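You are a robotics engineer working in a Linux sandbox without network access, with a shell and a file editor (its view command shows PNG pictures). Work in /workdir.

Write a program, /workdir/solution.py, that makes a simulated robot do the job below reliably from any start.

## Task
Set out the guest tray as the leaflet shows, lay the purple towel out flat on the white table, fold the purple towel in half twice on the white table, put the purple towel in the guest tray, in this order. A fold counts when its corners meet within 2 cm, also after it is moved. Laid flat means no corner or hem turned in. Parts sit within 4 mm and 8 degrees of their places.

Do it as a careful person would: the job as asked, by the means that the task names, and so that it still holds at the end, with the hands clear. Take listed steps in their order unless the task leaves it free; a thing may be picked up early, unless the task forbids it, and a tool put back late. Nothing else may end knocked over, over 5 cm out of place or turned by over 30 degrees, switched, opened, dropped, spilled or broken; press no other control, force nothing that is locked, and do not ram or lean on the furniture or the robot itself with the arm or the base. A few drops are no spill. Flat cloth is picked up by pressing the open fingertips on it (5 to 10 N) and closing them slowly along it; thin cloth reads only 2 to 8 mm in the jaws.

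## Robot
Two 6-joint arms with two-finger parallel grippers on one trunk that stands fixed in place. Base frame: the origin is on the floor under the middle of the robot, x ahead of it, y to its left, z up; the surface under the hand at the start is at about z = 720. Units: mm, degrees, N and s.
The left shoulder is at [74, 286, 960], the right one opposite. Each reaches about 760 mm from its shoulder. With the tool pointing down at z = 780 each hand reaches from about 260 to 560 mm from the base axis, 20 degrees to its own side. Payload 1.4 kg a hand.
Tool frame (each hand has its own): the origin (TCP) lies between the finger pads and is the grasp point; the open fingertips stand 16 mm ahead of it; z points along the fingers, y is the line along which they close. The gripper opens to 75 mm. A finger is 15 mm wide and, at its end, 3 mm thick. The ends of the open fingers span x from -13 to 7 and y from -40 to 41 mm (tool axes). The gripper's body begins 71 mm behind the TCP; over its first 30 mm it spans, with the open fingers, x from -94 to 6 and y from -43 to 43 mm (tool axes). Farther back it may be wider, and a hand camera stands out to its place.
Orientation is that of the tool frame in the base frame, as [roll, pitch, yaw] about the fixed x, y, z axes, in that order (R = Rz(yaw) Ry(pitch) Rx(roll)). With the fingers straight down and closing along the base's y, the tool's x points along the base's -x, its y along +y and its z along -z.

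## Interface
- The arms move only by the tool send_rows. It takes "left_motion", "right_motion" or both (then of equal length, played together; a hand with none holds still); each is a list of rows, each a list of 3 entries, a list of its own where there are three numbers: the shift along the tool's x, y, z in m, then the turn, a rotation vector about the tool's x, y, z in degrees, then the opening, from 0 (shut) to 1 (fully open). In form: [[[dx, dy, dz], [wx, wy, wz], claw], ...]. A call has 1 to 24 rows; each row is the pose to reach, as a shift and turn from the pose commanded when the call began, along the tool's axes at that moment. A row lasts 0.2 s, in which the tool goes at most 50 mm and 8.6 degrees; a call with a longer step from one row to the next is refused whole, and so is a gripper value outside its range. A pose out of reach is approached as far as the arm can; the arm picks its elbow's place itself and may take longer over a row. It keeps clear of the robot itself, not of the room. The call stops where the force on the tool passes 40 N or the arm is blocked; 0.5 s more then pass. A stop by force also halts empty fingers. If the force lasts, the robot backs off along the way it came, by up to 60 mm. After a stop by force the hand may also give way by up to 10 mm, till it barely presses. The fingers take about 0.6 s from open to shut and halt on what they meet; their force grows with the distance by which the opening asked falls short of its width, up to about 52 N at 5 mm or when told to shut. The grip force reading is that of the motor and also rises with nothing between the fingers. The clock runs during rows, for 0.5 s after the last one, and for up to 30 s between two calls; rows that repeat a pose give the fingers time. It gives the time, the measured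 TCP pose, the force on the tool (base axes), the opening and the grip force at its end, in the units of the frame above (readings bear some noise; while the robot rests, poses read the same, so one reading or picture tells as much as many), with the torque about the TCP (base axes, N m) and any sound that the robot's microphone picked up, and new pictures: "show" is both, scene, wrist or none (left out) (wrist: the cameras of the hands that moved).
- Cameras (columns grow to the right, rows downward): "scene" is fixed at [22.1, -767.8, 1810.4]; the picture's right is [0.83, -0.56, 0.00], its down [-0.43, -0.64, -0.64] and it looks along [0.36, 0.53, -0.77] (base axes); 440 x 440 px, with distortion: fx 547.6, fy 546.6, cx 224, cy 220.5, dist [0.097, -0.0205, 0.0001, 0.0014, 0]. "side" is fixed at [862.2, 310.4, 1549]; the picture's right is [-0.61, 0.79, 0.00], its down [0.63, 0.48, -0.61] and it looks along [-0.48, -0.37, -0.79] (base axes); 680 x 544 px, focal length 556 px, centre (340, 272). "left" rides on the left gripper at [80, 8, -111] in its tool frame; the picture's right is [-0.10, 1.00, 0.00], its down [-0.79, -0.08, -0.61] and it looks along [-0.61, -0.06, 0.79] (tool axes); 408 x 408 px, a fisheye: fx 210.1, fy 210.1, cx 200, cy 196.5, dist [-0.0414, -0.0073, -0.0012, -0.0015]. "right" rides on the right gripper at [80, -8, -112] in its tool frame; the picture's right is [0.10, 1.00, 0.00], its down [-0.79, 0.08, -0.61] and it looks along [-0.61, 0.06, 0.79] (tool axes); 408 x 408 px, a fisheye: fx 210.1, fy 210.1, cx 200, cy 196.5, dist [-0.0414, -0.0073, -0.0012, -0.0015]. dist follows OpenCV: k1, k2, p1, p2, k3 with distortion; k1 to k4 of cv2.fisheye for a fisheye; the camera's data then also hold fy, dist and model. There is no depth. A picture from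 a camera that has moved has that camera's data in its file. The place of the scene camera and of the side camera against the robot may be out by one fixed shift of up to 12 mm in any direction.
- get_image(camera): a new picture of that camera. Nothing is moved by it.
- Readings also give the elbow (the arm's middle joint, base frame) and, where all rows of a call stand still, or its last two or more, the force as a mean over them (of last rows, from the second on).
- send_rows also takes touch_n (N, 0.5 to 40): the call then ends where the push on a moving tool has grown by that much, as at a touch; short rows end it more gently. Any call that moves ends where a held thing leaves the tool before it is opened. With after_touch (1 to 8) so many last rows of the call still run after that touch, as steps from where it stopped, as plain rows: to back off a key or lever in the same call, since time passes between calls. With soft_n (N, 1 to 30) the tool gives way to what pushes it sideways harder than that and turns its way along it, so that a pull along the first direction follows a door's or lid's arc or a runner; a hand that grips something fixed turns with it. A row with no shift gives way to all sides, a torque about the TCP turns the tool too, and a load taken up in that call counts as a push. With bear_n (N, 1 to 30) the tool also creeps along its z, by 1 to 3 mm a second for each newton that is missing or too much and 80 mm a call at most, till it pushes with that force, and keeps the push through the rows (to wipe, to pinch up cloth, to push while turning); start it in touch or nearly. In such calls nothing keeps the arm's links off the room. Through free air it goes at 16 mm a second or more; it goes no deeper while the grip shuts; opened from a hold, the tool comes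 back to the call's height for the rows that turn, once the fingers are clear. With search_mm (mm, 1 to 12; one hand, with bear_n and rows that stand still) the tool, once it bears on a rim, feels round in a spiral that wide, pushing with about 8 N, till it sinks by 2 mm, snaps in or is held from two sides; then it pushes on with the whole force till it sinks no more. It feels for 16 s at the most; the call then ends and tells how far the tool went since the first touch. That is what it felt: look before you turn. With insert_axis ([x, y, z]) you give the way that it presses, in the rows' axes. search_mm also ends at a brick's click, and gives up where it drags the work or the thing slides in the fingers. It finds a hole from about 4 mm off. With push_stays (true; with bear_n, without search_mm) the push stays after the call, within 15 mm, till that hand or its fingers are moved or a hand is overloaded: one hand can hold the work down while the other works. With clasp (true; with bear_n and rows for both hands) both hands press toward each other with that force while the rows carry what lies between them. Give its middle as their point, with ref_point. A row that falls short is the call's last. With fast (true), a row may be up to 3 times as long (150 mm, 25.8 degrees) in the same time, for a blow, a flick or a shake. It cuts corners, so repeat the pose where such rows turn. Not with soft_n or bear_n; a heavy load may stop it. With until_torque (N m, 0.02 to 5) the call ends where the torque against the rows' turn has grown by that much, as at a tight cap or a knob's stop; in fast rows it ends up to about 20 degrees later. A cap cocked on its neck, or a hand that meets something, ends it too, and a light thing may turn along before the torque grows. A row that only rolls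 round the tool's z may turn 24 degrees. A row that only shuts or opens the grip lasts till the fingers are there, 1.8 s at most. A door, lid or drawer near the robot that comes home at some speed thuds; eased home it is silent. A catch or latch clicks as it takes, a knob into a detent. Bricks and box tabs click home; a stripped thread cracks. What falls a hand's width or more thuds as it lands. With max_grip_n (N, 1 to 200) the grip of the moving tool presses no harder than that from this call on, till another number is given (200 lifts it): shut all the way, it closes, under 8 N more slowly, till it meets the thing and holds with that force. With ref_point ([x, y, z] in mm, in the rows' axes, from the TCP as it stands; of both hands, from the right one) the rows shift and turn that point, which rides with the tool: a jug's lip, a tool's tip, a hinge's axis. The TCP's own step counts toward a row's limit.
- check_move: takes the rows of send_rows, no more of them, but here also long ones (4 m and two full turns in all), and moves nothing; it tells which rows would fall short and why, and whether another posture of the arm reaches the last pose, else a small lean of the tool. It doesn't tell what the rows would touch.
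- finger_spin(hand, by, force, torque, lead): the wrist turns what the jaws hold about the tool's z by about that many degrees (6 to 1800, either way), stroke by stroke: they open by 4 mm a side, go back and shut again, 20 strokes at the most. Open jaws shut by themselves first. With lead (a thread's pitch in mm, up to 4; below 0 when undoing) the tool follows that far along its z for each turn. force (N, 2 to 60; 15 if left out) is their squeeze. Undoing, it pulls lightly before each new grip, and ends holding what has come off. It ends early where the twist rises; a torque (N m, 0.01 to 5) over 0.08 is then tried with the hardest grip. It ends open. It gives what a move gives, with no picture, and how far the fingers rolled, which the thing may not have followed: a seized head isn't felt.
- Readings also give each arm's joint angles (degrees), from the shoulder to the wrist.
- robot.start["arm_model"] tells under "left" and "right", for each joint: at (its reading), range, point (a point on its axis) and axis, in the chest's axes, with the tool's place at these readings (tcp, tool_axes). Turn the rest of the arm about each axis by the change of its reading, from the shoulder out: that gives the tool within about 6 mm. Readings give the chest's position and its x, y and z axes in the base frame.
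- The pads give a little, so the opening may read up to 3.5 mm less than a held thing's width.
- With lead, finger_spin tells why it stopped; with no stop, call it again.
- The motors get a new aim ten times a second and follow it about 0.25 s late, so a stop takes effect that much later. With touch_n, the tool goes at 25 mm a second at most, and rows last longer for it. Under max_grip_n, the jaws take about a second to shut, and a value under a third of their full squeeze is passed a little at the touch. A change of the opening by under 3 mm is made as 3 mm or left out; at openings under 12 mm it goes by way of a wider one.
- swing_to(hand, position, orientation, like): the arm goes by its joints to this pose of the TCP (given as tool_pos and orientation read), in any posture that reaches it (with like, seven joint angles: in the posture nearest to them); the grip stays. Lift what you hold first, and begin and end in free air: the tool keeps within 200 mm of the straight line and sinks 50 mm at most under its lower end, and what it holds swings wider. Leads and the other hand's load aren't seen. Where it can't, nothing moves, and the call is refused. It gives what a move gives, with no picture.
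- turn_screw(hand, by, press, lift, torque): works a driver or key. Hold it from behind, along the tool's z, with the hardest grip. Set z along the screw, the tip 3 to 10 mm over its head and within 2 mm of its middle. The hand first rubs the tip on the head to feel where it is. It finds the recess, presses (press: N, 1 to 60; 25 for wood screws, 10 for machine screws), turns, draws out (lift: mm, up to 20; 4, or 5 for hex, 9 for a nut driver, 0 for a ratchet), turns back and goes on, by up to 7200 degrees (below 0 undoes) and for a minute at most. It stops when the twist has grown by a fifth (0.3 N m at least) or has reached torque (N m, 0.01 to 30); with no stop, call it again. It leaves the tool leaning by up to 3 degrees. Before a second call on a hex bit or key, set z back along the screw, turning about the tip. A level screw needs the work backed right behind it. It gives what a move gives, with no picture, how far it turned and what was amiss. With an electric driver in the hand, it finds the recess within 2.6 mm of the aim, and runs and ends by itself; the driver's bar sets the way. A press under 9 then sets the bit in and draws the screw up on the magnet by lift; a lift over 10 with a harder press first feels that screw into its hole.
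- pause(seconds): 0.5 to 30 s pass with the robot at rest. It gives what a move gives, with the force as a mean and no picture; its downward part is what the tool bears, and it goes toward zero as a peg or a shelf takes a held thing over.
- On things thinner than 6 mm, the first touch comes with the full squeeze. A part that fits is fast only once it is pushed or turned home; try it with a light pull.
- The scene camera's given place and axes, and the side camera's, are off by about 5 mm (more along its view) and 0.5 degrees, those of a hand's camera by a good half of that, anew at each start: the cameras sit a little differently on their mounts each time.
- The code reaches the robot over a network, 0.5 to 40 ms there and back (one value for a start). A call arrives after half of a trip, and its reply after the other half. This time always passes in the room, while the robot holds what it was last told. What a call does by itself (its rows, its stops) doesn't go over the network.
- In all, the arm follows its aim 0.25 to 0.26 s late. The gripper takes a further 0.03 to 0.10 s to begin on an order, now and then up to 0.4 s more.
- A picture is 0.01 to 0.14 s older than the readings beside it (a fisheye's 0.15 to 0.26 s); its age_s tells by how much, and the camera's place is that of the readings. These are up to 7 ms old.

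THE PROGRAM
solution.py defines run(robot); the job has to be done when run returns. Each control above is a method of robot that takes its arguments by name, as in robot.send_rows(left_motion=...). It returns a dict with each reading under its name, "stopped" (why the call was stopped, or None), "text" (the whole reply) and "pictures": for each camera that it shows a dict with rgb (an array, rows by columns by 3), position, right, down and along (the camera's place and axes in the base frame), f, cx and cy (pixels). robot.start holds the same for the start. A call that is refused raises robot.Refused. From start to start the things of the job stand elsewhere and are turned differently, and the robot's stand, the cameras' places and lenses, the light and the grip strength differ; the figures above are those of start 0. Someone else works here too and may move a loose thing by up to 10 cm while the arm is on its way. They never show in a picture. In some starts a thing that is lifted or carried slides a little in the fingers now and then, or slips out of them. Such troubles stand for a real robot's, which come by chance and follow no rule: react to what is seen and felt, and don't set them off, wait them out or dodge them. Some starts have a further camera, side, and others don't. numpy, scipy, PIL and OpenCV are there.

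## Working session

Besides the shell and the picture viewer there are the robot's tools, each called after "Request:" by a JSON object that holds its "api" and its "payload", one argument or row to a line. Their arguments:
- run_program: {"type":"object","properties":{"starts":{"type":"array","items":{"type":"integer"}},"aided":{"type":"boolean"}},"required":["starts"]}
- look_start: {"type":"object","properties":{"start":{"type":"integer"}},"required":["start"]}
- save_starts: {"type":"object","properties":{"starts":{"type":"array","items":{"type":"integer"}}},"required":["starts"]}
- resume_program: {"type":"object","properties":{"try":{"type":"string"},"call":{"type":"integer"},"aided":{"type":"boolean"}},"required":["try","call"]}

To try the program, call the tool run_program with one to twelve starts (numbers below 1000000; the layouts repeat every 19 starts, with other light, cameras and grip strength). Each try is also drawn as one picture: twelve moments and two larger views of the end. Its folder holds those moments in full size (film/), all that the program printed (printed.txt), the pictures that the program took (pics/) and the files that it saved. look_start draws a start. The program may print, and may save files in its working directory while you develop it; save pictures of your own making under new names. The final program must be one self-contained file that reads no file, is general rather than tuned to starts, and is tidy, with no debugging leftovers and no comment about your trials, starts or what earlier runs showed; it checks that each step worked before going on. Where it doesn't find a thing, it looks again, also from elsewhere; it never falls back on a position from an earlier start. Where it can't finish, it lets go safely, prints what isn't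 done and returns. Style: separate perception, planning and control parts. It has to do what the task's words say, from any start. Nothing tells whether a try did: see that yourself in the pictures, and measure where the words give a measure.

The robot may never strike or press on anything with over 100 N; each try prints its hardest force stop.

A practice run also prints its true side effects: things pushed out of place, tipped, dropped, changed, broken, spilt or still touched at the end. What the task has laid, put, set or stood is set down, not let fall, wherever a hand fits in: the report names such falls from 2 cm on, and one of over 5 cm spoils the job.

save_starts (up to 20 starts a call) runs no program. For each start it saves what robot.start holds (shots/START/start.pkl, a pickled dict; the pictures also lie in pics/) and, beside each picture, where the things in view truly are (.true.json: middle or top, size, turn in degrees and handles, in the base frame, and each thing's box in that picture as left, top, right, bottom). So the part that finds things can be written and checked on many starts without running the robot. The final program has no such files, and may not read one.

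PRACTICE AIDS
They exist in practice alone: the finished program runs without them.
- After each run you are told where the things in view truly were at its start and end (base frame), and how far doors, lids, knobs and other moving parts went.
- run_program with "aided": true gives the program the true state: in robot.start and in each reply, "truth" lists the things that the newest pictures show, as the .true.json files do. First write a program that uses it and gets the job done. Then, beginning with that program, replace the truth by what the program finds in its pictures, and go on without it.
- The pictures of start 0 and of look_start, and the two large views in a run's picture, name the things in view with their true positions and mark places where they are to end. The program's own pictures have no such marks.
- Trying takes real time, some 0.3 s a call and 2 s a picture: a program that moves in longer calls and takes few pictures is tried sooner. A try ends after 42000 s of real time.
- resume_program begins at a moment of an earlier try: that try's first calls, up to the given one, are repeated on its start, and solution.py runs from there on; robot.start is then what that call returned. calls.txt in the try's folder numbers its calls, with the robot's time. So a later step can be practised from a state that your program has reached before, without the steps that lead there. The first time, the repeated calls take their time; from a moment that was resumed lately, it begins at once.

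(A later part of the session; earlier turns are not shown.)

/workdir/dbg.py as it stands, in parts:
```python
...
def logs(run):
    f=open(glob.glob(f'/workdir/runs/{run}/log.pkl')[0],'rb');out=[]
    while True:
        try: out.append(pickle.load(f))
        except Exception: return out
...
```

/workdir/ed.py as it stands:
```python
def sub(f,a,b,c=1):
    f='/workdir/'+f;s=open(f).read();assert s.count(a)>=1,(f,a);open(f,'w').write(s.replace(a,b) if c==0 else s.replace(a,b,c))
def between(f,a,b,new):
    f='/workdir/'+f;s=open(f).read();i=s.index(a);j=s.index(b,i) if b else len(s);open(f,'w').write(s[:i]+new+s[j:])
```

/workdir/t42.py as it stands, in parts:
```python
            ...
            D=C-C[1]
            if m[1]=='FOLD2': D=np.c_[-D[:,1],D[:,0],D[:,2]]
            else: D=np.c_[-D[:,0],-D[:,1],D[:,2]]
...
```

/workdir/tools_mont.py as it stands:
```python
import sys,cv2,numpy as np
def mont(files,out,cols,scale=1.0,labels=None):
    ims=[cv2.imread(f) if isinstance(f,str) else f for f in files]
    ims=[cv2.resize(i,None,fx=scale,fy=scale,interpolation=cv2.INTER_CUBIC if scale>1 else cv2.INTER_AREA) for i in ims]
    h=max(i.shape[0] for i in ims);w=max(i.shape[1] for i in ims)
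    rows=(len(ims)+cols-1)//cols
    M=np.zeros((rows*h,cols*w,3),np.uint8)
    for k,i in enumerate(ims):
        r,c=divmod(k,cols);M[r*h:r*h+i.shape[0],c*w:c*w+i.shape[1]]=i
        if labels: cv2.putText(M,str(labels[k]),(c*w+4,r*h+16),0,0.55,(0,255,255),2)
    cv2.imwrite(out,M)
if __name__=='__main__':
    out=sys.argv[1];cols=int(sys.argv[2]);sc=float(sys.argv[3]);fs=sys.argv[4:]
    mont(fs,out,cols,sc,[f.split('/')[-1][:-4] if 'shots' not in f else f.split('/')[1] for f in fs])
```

View /workdir/tmp/a.png

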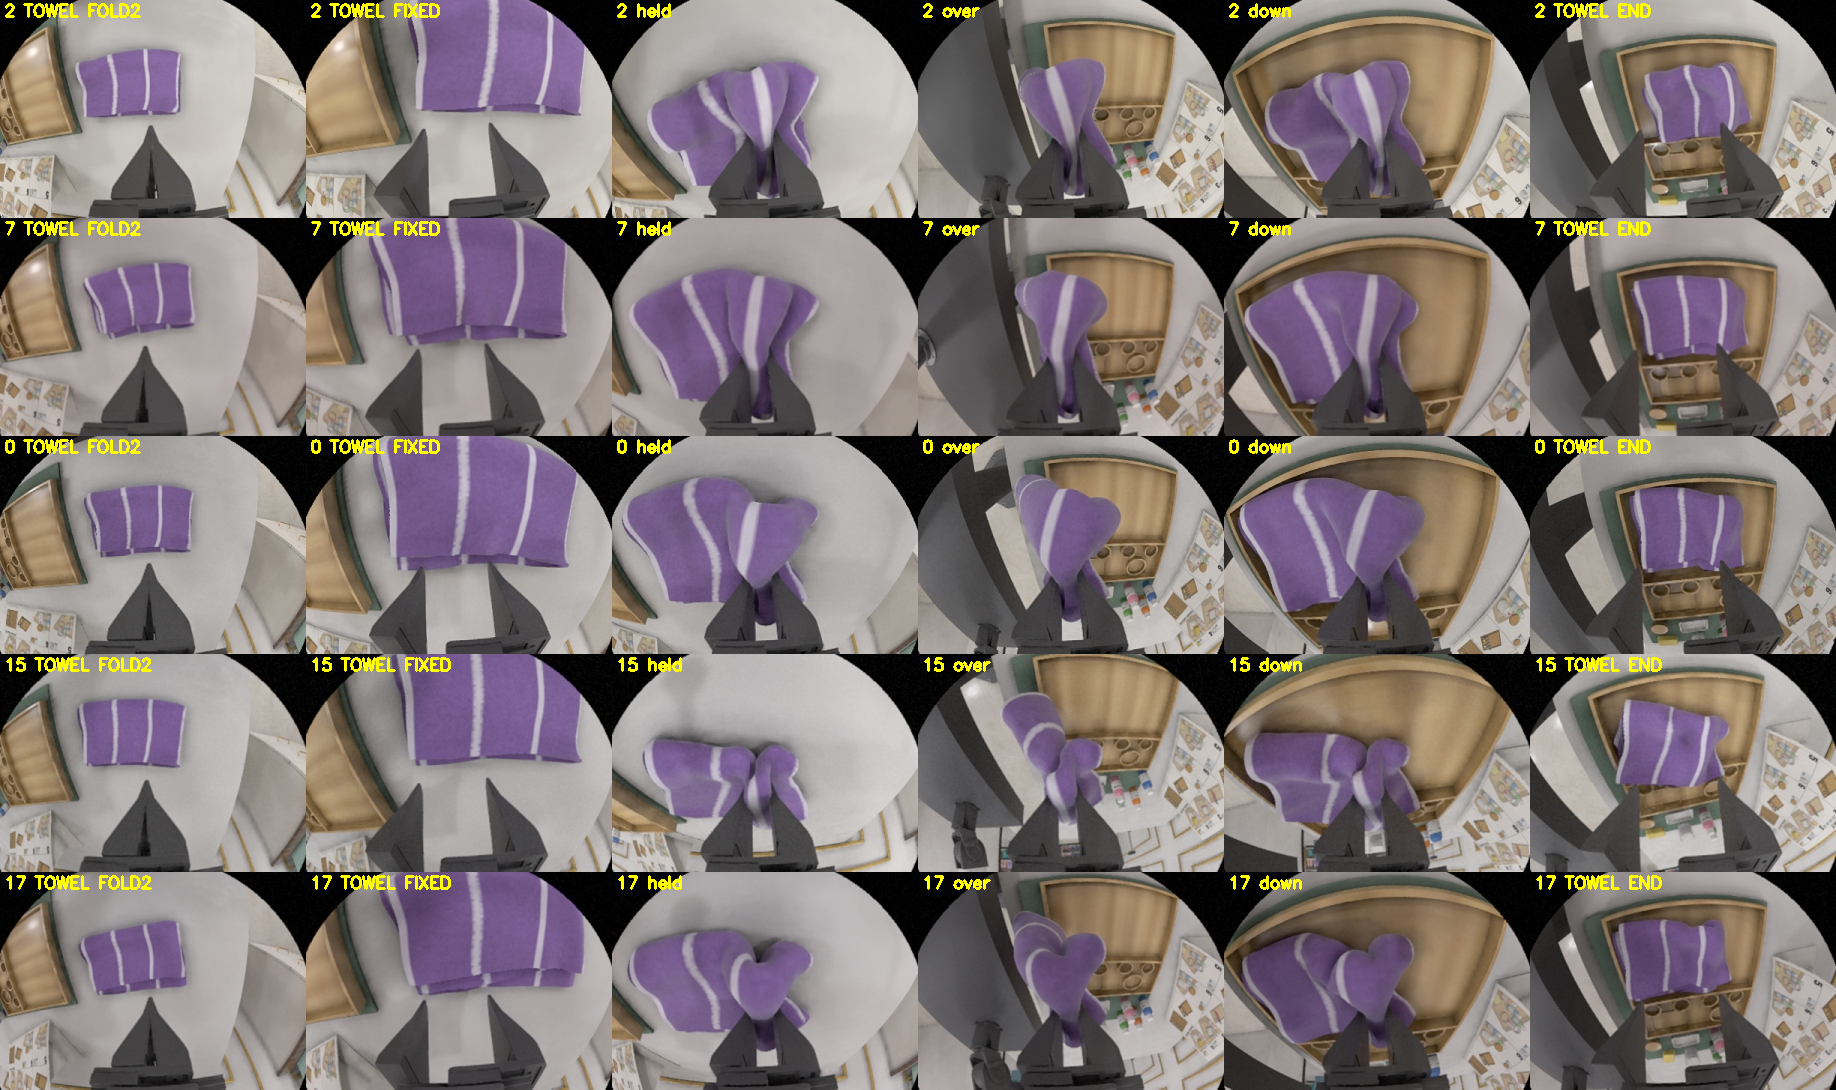

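```bash
cd /workdir && python - <<'EOF'
from ed import *
sub('t42.py',"if m[1]=='FOLD2': D=","if m[1]!='END': D=")
EOF
for s in 2 3 7 9 0 15 16 5 17 18; do echo == $s; grep -E "AGAIN|held|over \[|down|opened|END" runs/022_start$s/out.txt | sed -E 's/^#[0-9]+ t=[0-9]+ w=[0-9]+ //; s/sides.*//' | cut -c1-150; done
```

```text
== 2
TOWEL AGAIN [[451, 30, 745], [460, 36, 723], [455, 33, 729], [458, 32, 735]] 
held [404,171,735] 16.6 TRUE [[455,60,748],[465,58,723],[460,55,729],[462,54,735]] 0.18
over [248,-112,928] 15.7 TRUE [[221,-192,842],[255,-180,808],[246,-186,819],[234,-198,830]] 0.11
down [368,-115,761] 15.6 [-4,6,2] TRUE [[271,-189,759],[292,-177,737],[264,-182,738],[268,-192,744]] 0.18
opened [395,-117,756] 75.0 [2,-3,1]
TOWEL END [[268, -190, 761], [289, -177, 737], [261, -181, 739], [263, -192, 748]] 
== 3
TOWEL AGAIN [[453, 19, 748], [442, 5, 723], [444, 0, 728], [450, 1, 734]] 
held [461,153,753] 15.2 TRUE [[491,37,748],[479,25,723],[480,20,728],[487,20,733]] 0.2
over [246,-210,931] 14.6 TRUE [[201,-272,832],[251,-257,790],[240,-271,799],[219,-276,809]] 0.1
down [364,-217,764] 14.6 [1,-1,1] TRUE [[254,-278,760],[246,-268,737],[248,-280,742],[241,-283,747]] 0.2
opened [394,-223,763] 75.0 [-3,2,1]
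TOWEL END [[254, -278, 761], [244, -268, 737], [246, -280, 742], [240, -282, 747]] 
== 7
TOWEL AGAIN [[457, 181, 748], [463, 164, 723], [463, 163, 728], [477, 187, 731]] 
   #162 t=226.1 stopped in row 6 (left hand): the held thing left the tool; the commanded pose is now the  
held [403,305,732] 16.0 TRUE [[469,208,748],[477,195,723],[478,194,728],[488,219,732]] 0.21
over [248,-10,928] 15.2 TRUE [[202,-71,837],[237,-64,793],[231,-69,801],[220,-81,827]] 0.11
down [364,-11,757] 15.2 [-1,0,2] TRUE [[257,-65,767],[264,-56,736],[247,-74,744],[267,-84,751]] 0.2
opened [393,-15,754] 74.9 [-2,2,2]
TOWEL END [[254, -62, 766], [260, -53, 736], [243, -69, 746], [261, -81, 752]] 
== 9
TOWEL AGAIN [[466, 173, 748], [469, 162, 723], [466, 157, 727], [487, 172, 742]] 
held [420,305,739] 15.8 TRUE [[471,198,749],[471,182,723],[468,178,727],[488,192,742]] 0.21
over [347,-10,929] 15.1 TRUE [[310,-52,823],[364,-34,786],[342,-47,794],[315,-68,816]] 0.1
down [466,-12,759] 15.1 [-1,1,1] TRUE [[356,-59,769],[371,-40,736],[344,-54,742],[361,-78,756]] 0.21
opened [492,-17,753] 75.0 [0,0,4]
TOWEL END [[350, -56, 769], [363, -37, 736], [337, -49, 743], [352, -75, 756]] 
== 0
TOWEL AGAIN [[455, 113, 747], [462, 109, 723], [461, 106, 728], [476, 114, 734]] 
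held [426,260,739] 16.2 TRUE [[463,141,747],[470,137,723],[469,134,728],[483,142,734]] 0.2
over [298,-61,928] 15.1 TRUE [[257,-103,816],[298,-94,785],[287,-102,794],[276,-111,804]] 0.1
down [415,-64,758] 15.1 [-2,2,3] TRUE [[299,-99,774],[316,-91,737],[294,-107,752],[300,-116,759]] 0.2
opened [444,-66,755] 74.8 [-3,2,0]
TOWEL END [[293, -98, 771], [311, -89, 736], [287, -105, 749], [292, -114, 756]] 
== 15
TOWEL AGAIN [[444, 12, 742], [452, 14, 723], [449, 9, 728], [457, 14, 737]] 
held [436,141,746] 15.5 TRUE [[464,-2,745],[472,-2,723],[469,-6,728],[477,-3,736]] 0.21
over [301,-159,931] 15.0 TRUE [[265,-217,803],[291,-181,763],[284,-205,777],[274,-227,795]] 0.11
down [410,-166,763] 14.8 [-2,1,2] TRUE [[267,-220,761],[302,-183,736],[280,-207,737],[278,-230,758]] 0.22
opened [437,-169,760] 75.0 [-4,2,1]
TOWEL END [[266, -221, 763], [299, -184, 736], [280, -207, 737], [279, -229, 759]] 
== 16
TOWEL AGAIN [[460, 124, 747], [455, 118, 723], [453, 121, 729], [483, 136, 728]] 
   #135 t=196.9 stopped in row 5 (left hand): the held thing left the tool; the commanded pose is now the  
held [402,263,732] 15.5 TRUE [[467,160,747],[458,137,723],[457,140,729],[481,160,733]] 0.21
over [246,-10,928] 14.2 TRUE [[220,-82,833],[235,-52,773],[230,-65,796],[232,-89,826]] 0.11
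down [366,-12,758] 14.2 [-1,1,2] TRUE [[272,-90,755],[232,-69,737],[249,-78,742],[278,-92,744]] 0.21
opened [397,-13,753] 75.1 [-2,1,1]
TOWEL END [[269, -89, 755], [230, -66, 737], [246, -76, 742], [274, -92, 742]] 
== 5
TOWEL AGAIN [[442, 47, 747], [442, 27, 723], [438, 24, 728], [465, 40, 738]] 
held [416,179,737] 16.8 TRUE [[451,65,747],[449,45,723],[445,42,728],[472,57,738]] 0.21
over [249,-163,930] 15.7 TRUE [[210,-217,827],[247,-209,780],[234,-217,794],[224,-240,817]] 0.09
down [362,-162,759] 15.7 [-2,2,2] TRUE [[250,-209,762],[236,-207,737],[239,-214,742],[245,-229,752]] 0.2
opened [389,-169,754] 74.8 [2,-3,2]
TOWEL END [[243, -209, 761], [230, -206, 737], [230, -213, 742], [235, -227, 753]] 
== 17
TOWEL AGAIN [[469, 17, 739], [488, 22, 723], [489, 20, 728], [483, 21, 735]] 
held [439,158,740] 16.4 TRUE [[472,29,740],[491,32,723],[492,29,728],[486,31,735]] 0.21
over [247,-162,932] 15.1 TRUE [[214,-225,821],[252,-210,783],[240,-224,795],[226,-231,811]] 0.11
down [362,-165,759] 15.1 [0,0,1] TRUE [[236,-215,765],[261,-209,736],[242,-225,748],[242,-230,755]] 0.21
opened [386,-170,755] 75.1 [-4,3,1]
TOWEL END [[227, -214, 762], [254, -209, 736], [232, -225, 746], [231, -229, 753]] 
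== 18
TOWEL AGAIN [[460, 156, 740], [478, 155, 723], [476, 158, 729], [460, 156, 734]] 
held [409,271,733] 16.0 TRUE [[470,180,741],[486,168,723],[485,172,729],[469,172,735]] 0.2
over [250,-9,928] 15.0 TRUE [[223,-86,855],[257,-49,785],[249,-79,816],[232,-75,828]] 0.09
down [366,-14,761] 15.0 [-2,2,3] TRUE [[291,-81,752],[252,-57,737],[278,-81,739],[280,-76,746]] 0.16
opened [390,-14,754] 74.6 [-3,2,1]
TOWEL END [[279, -79, 752], [251, -53, 737], [276, -79, 739], [277, -74, 746]] 
```

```bash
cd /workdir
for s in 1 17 18 12; do echo == $s; sed -n '/TURNED/,/FOLD2/p' runs/022_start$s/out.txt | sed -E 's/^#[0-9]+ t=[0-9]+ w=[0-9]+ //; s/sides.*//' | cut -c1-170; done; sed -n '/FLAT/,/FOLD1/p' runs/022_start12/out.txt | sed -E 's/^#[0-9]+ t=[0-9]+ w=[0-9]+ //; s/sides.*//' | cut -c1-170
```

```text
== 1
TOWEL TURNED [[294, 75, 725], [566, 98, 723], [552, 92, 731], [303, 69, 738]] 
corner [296,87] [298,68] TRUE [[294,75,725],[566,98,723],[552,92,731],[303,69,738]] 0.51
pressed [301,140,722] [0,-1,11] |
pinched [318,145,723] [-2,0,7] 8.1 |
goal [456,95] [462,73] TRUE [[244,95,831],[468,76,723],[453,71,730],[266,83,854]] 0.38
goal [462,73] [465,73] TRUE [[338,99,777],[468,76,723],[454,71,730],[364,80,806]] 0.32
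short left loop 38.0 stripe None tip 87 65 779 w 7.4
goal [465,73] None TRUE [[387,104,755],[474,79,723],[460,74,731],[414,83,773]] 0.27
short left loop 53.3 stripe None tip 40 68 743 w 7.4
survey [[470,88],[470,278],[334,254],[331,81]] [138,138] [173,190] TRUE [[462,84,745],[474,79,723],[460,74,730],[468,74,736]] 0.27
TOWEL FOLD2 [[462, 84, 745], [474, 79, 723], [460, 74, 730], [468, 74, 736]] 
== 17
TOWEL TURNED [[299, 7, 725], [571, 40, 723], [572, 35, 728], [316, 1, 737]] 
corner [300,19] [301,3] TRUE [[299,7,725],[571,40,723],[572,35,728],[316,1,737]] 0.51
pressed [303,95,723] [-2,0,12] |
pinched [320,95,726] [-3,0,9] 8.3 |
goal [457,29] [489,22] TRUE [[268,13,839],[488,24,723],[490,19,728],[278,10,840]] 0.41
goal [489,22] [489,23] TRUE [[404,20,806],[488,24,723],[490,19,728],[424,19,794]] 0.31
short left loop 49.4 stripe None tip 84 86 782 w 6.1
goal [489,23] None TRUE [[461,24,770],[490,24,723],[491,19,728],[476,24,757]] 0.27
short left loop 13.6 stripe None tip 39 88 744 w 6.3
survey [[482,12],[485,226],[341,215],[351,12]] [132,144] [203,215] TRUE [[472,18,740],[490,24,723],[491,19,728],[485,22,736]] 0.27
TOWEL FOLD2 [[472, 18, 740], [490, 24, 723], [491, 19, 728], [485, 22, 736]] 
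== 18
TOWEL TURNED [[306, 131, 725], [577, 166, 723], [571, 166, 729], [316, 131, 738]] 
corner [307,133] [307,130] TRUE [[306,131,725],[577,166,723],[571,166,729],[316,131,738]] 0.51
pressed [304,222,721] [-1,0,11] |
pinched [324,223,723] [-3,0,8] 8.6 |
goal [460,155] [473,163] TRUE [[233,156,811],[478,158,723],[474,159,729],[247,138,820]] 0.39
goal [473,163] [473,163] TRUE [[335,194,757],[478,158,723],[474,159,729],[356,169,784]] 0.29
short left loop 23.7 stripe None tip 86 87 779 w 8.3
goal [473,163] None TRUE [[406,225,790],[480,157,723],[478,159,729],[421,186,785]] 0.25
short left loop -27.5 stripe None tip 35 90 745 w 8.3
survey [[469,153],[472,356],[344,338],[352,166]] [118,129] [172,203] TRUE [[462,158,741],[481,157,723],[480,159,729],[463,157,735]] 0.25
TOWEL FOLD2 [[462, 158, 741], [481, 157, 723], [480, 159, 729], [463, 157, 735]] 
== 12
TOWEL TURNED [[300, 11, 724], [563, 52, 723], [555, 85, 758], [303, 68, 735]] 
corner [298,13] [296,11] TRUE [[300,11,724],[563,52,723],[555,85,758],[303,68,735]] 0.5
pressed [296,86,724] [-2,1,11] |
pinched [312,86,727] [-2,0,12] 6.4 |
goal [461,42] [484,30] TRUE [[271,23,814],[492,26,723],[488,83,758],[289,71,847]] 0.39
goal [484,30] [487,33] TRUE [[385,36,766],[492,26,723],[486,61,761],[404,82,801]] 0.32
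short left loop 34.4 stripe None tip 84 62 778 w 6.4
goal [487,33] None TRUE [[432,45,741],[510,30,723],[509,64,756],[454,91,774]] 0.28
short left loop -16.4 stripe None tip 35 70 750 w 6.4
survey [[503,40],[511,245],[367,237],[376,26]] [128,144] [211,206] TRUE [[482,46,743],[514,31,723],[516,69,754],[499,86,749]] 0.29
TOWEL FOLD2 [[482, 46, 743], [514, 31, 723], [516, 69, 754], [499, 86, 749]] 
TOWEL FLAT [[652, 46, 727], [637, 313, 723], [226, 288, 725], [244, 11, 723]] 
corner [251,12] [251,9] TRUE [[652,46,727],[637,313,723],[226,288,725],[244,11,723]] 1.0
corner [232,291] [226,294] TRUE [[652,46,727],[637,313,723],[226,288,725],[244,11,723]] 1.0
pressed [254,37,720] [-1,2,9] | [230,275,724] [-3,3,23] |
pinched [265,37,720] [-2,0,8] 7.6 | [250,274,726] [-1,1,4] 3.7 |
goal [507,27] [514,53]
goal [486,312] [495,321] TRUE [[511,45,727],[487,315,723],[247,279,962],[261,19,946]] 0.64
goal [514,53] [515,36]
goal [495,321] [485,317] TRUE [[511,45,727],[486,315,723],[427,304,799],[430,81,790]] 0.51
short right loop -2.3 stripe 0.0 tip 71 69 787 w 3.9
short left loop 5.3 stripe 10.6 tip 61 11 781 w 3.7
goal [515,36] [516,35]
goal [485,317] [482,317] TRUE [[511,45,727],[486,315,723],[436,295,759],[447,64,748]] 0.51
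short right loop 3.1 stripe 0.1 tip 58 51 743 w 3.9
short left loop 1.9 stripe 9.5 tip 54 22 739 w 3.7
survey [[510,48],[484,313],[273,311],[301,30]] [210,211] [283,266] TRUE [[511,45,727],[486,315,723],[451,306,760],[466,56,736]] 0.51
TOWEL FOLD1 [[511, 45, 727], [486, 315, 723], [451, 306, 760], [466, 56, 736]] 
```

```bash
cd /workdir && cat > t44.py <<'EOF'
import sys
from dbg import *
# t44.py run from_tag to_tag starts cols scale : all pictures between two tags
run,a,b=sys.argv[1:4];ims=[];lab=[]
for s in sys.argv[4].split(','):
    r=f'{run}_start{s}';log=logs(r);L=open(f'runs/{r}/out.txt').read().split('\n')
    n0=int([l for l in L if a in l][0].split()[0][1:]);n1=int([l for l in L if b in l][-1].split()[0][1:])
    for n in range(n0+1,n1+1):
        if log[n][0]=='get_image':
            im=np.asarray(list(log[n][2]['pictures'].values())[0]['rgb'])[:300,:,::-1]
            ims.append(np.ascontiguousarray((255*(im/255.)**.7).astype(np.uint8)));lab.append(f'{s} #{n}')
mont(ims,'tmp/a.png',int(sys.argv[5]),float(sys.argv[6]),lab)
EOF
python t44.py 022 TURNED FOLD2 1,17,18 5 0.9
```

```text
(no output)
```

View /workdir/tmp/a.png

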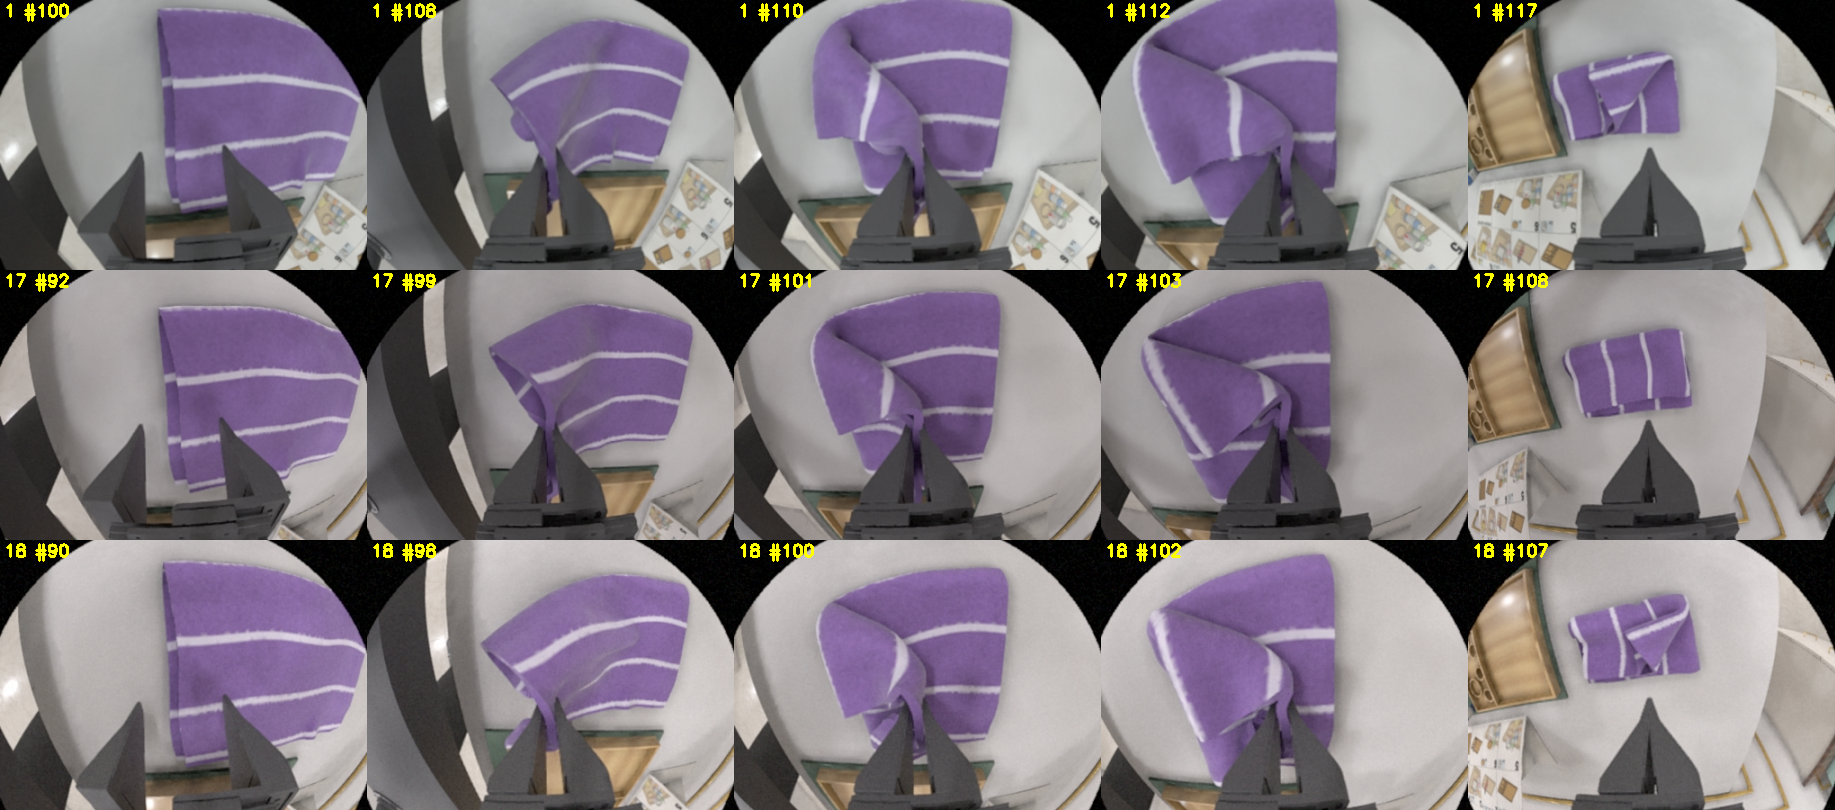

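```bash
cd /workdir && cat > t44.py <<'EOF'
import sys
from dbg import *
# t44.py run from_tag to_tag starts cols scale [cam] [crop] : all pictures between two tags
run,a,b=sys.argv[1:4];ims=[];lab=[]
cam=sys.argv[7] if len(sys.argv)>7 else 'any'
r0,r1,c0,c1=map(int,sys.argv[8].split(',')) if len(sys.argv)>8 else (0,300,0,408)
for s in sys.argv[4].split(','):
    r=f'{run}_start{s}';log=logs(r);L=open(f'runs/{r}/out.txt').read().split('\n')
    n0=int([l for l in L if a in l][0].split()[0][1:]);n1=int([l for l in L if b in l][-1].split()[0][1:]);own=[]
    for n in range(n0+1,n1+1):
        if log[n][0]=='get_image' and cam in('any',log[n][1]['camera']):
            im=np.asarray(list(log[n][2]['pictures'].values())[0]['rgb'])[r0:r1,c0:c1,::-1]
            own.append((np.ascontiguousarray((255*(im/255.)**.7).astype(np.uint8)),f'{s} #{n}'))
    own=own[-int(sys.argv[5]):] if len(sys.argv)>9 else own
    ims+=[o[0] for o in own];lab+=[o[1] for o in own]
mont(ims,'tmp/a.png',int(sys.argv[5]),float(sys.argv[6]),lab)
EOF
python t44.py 022 TURNED FOLD2 2,15,7,5,9 4 1.5 right 90,290,60,350 last
```

```text
(no output)
```

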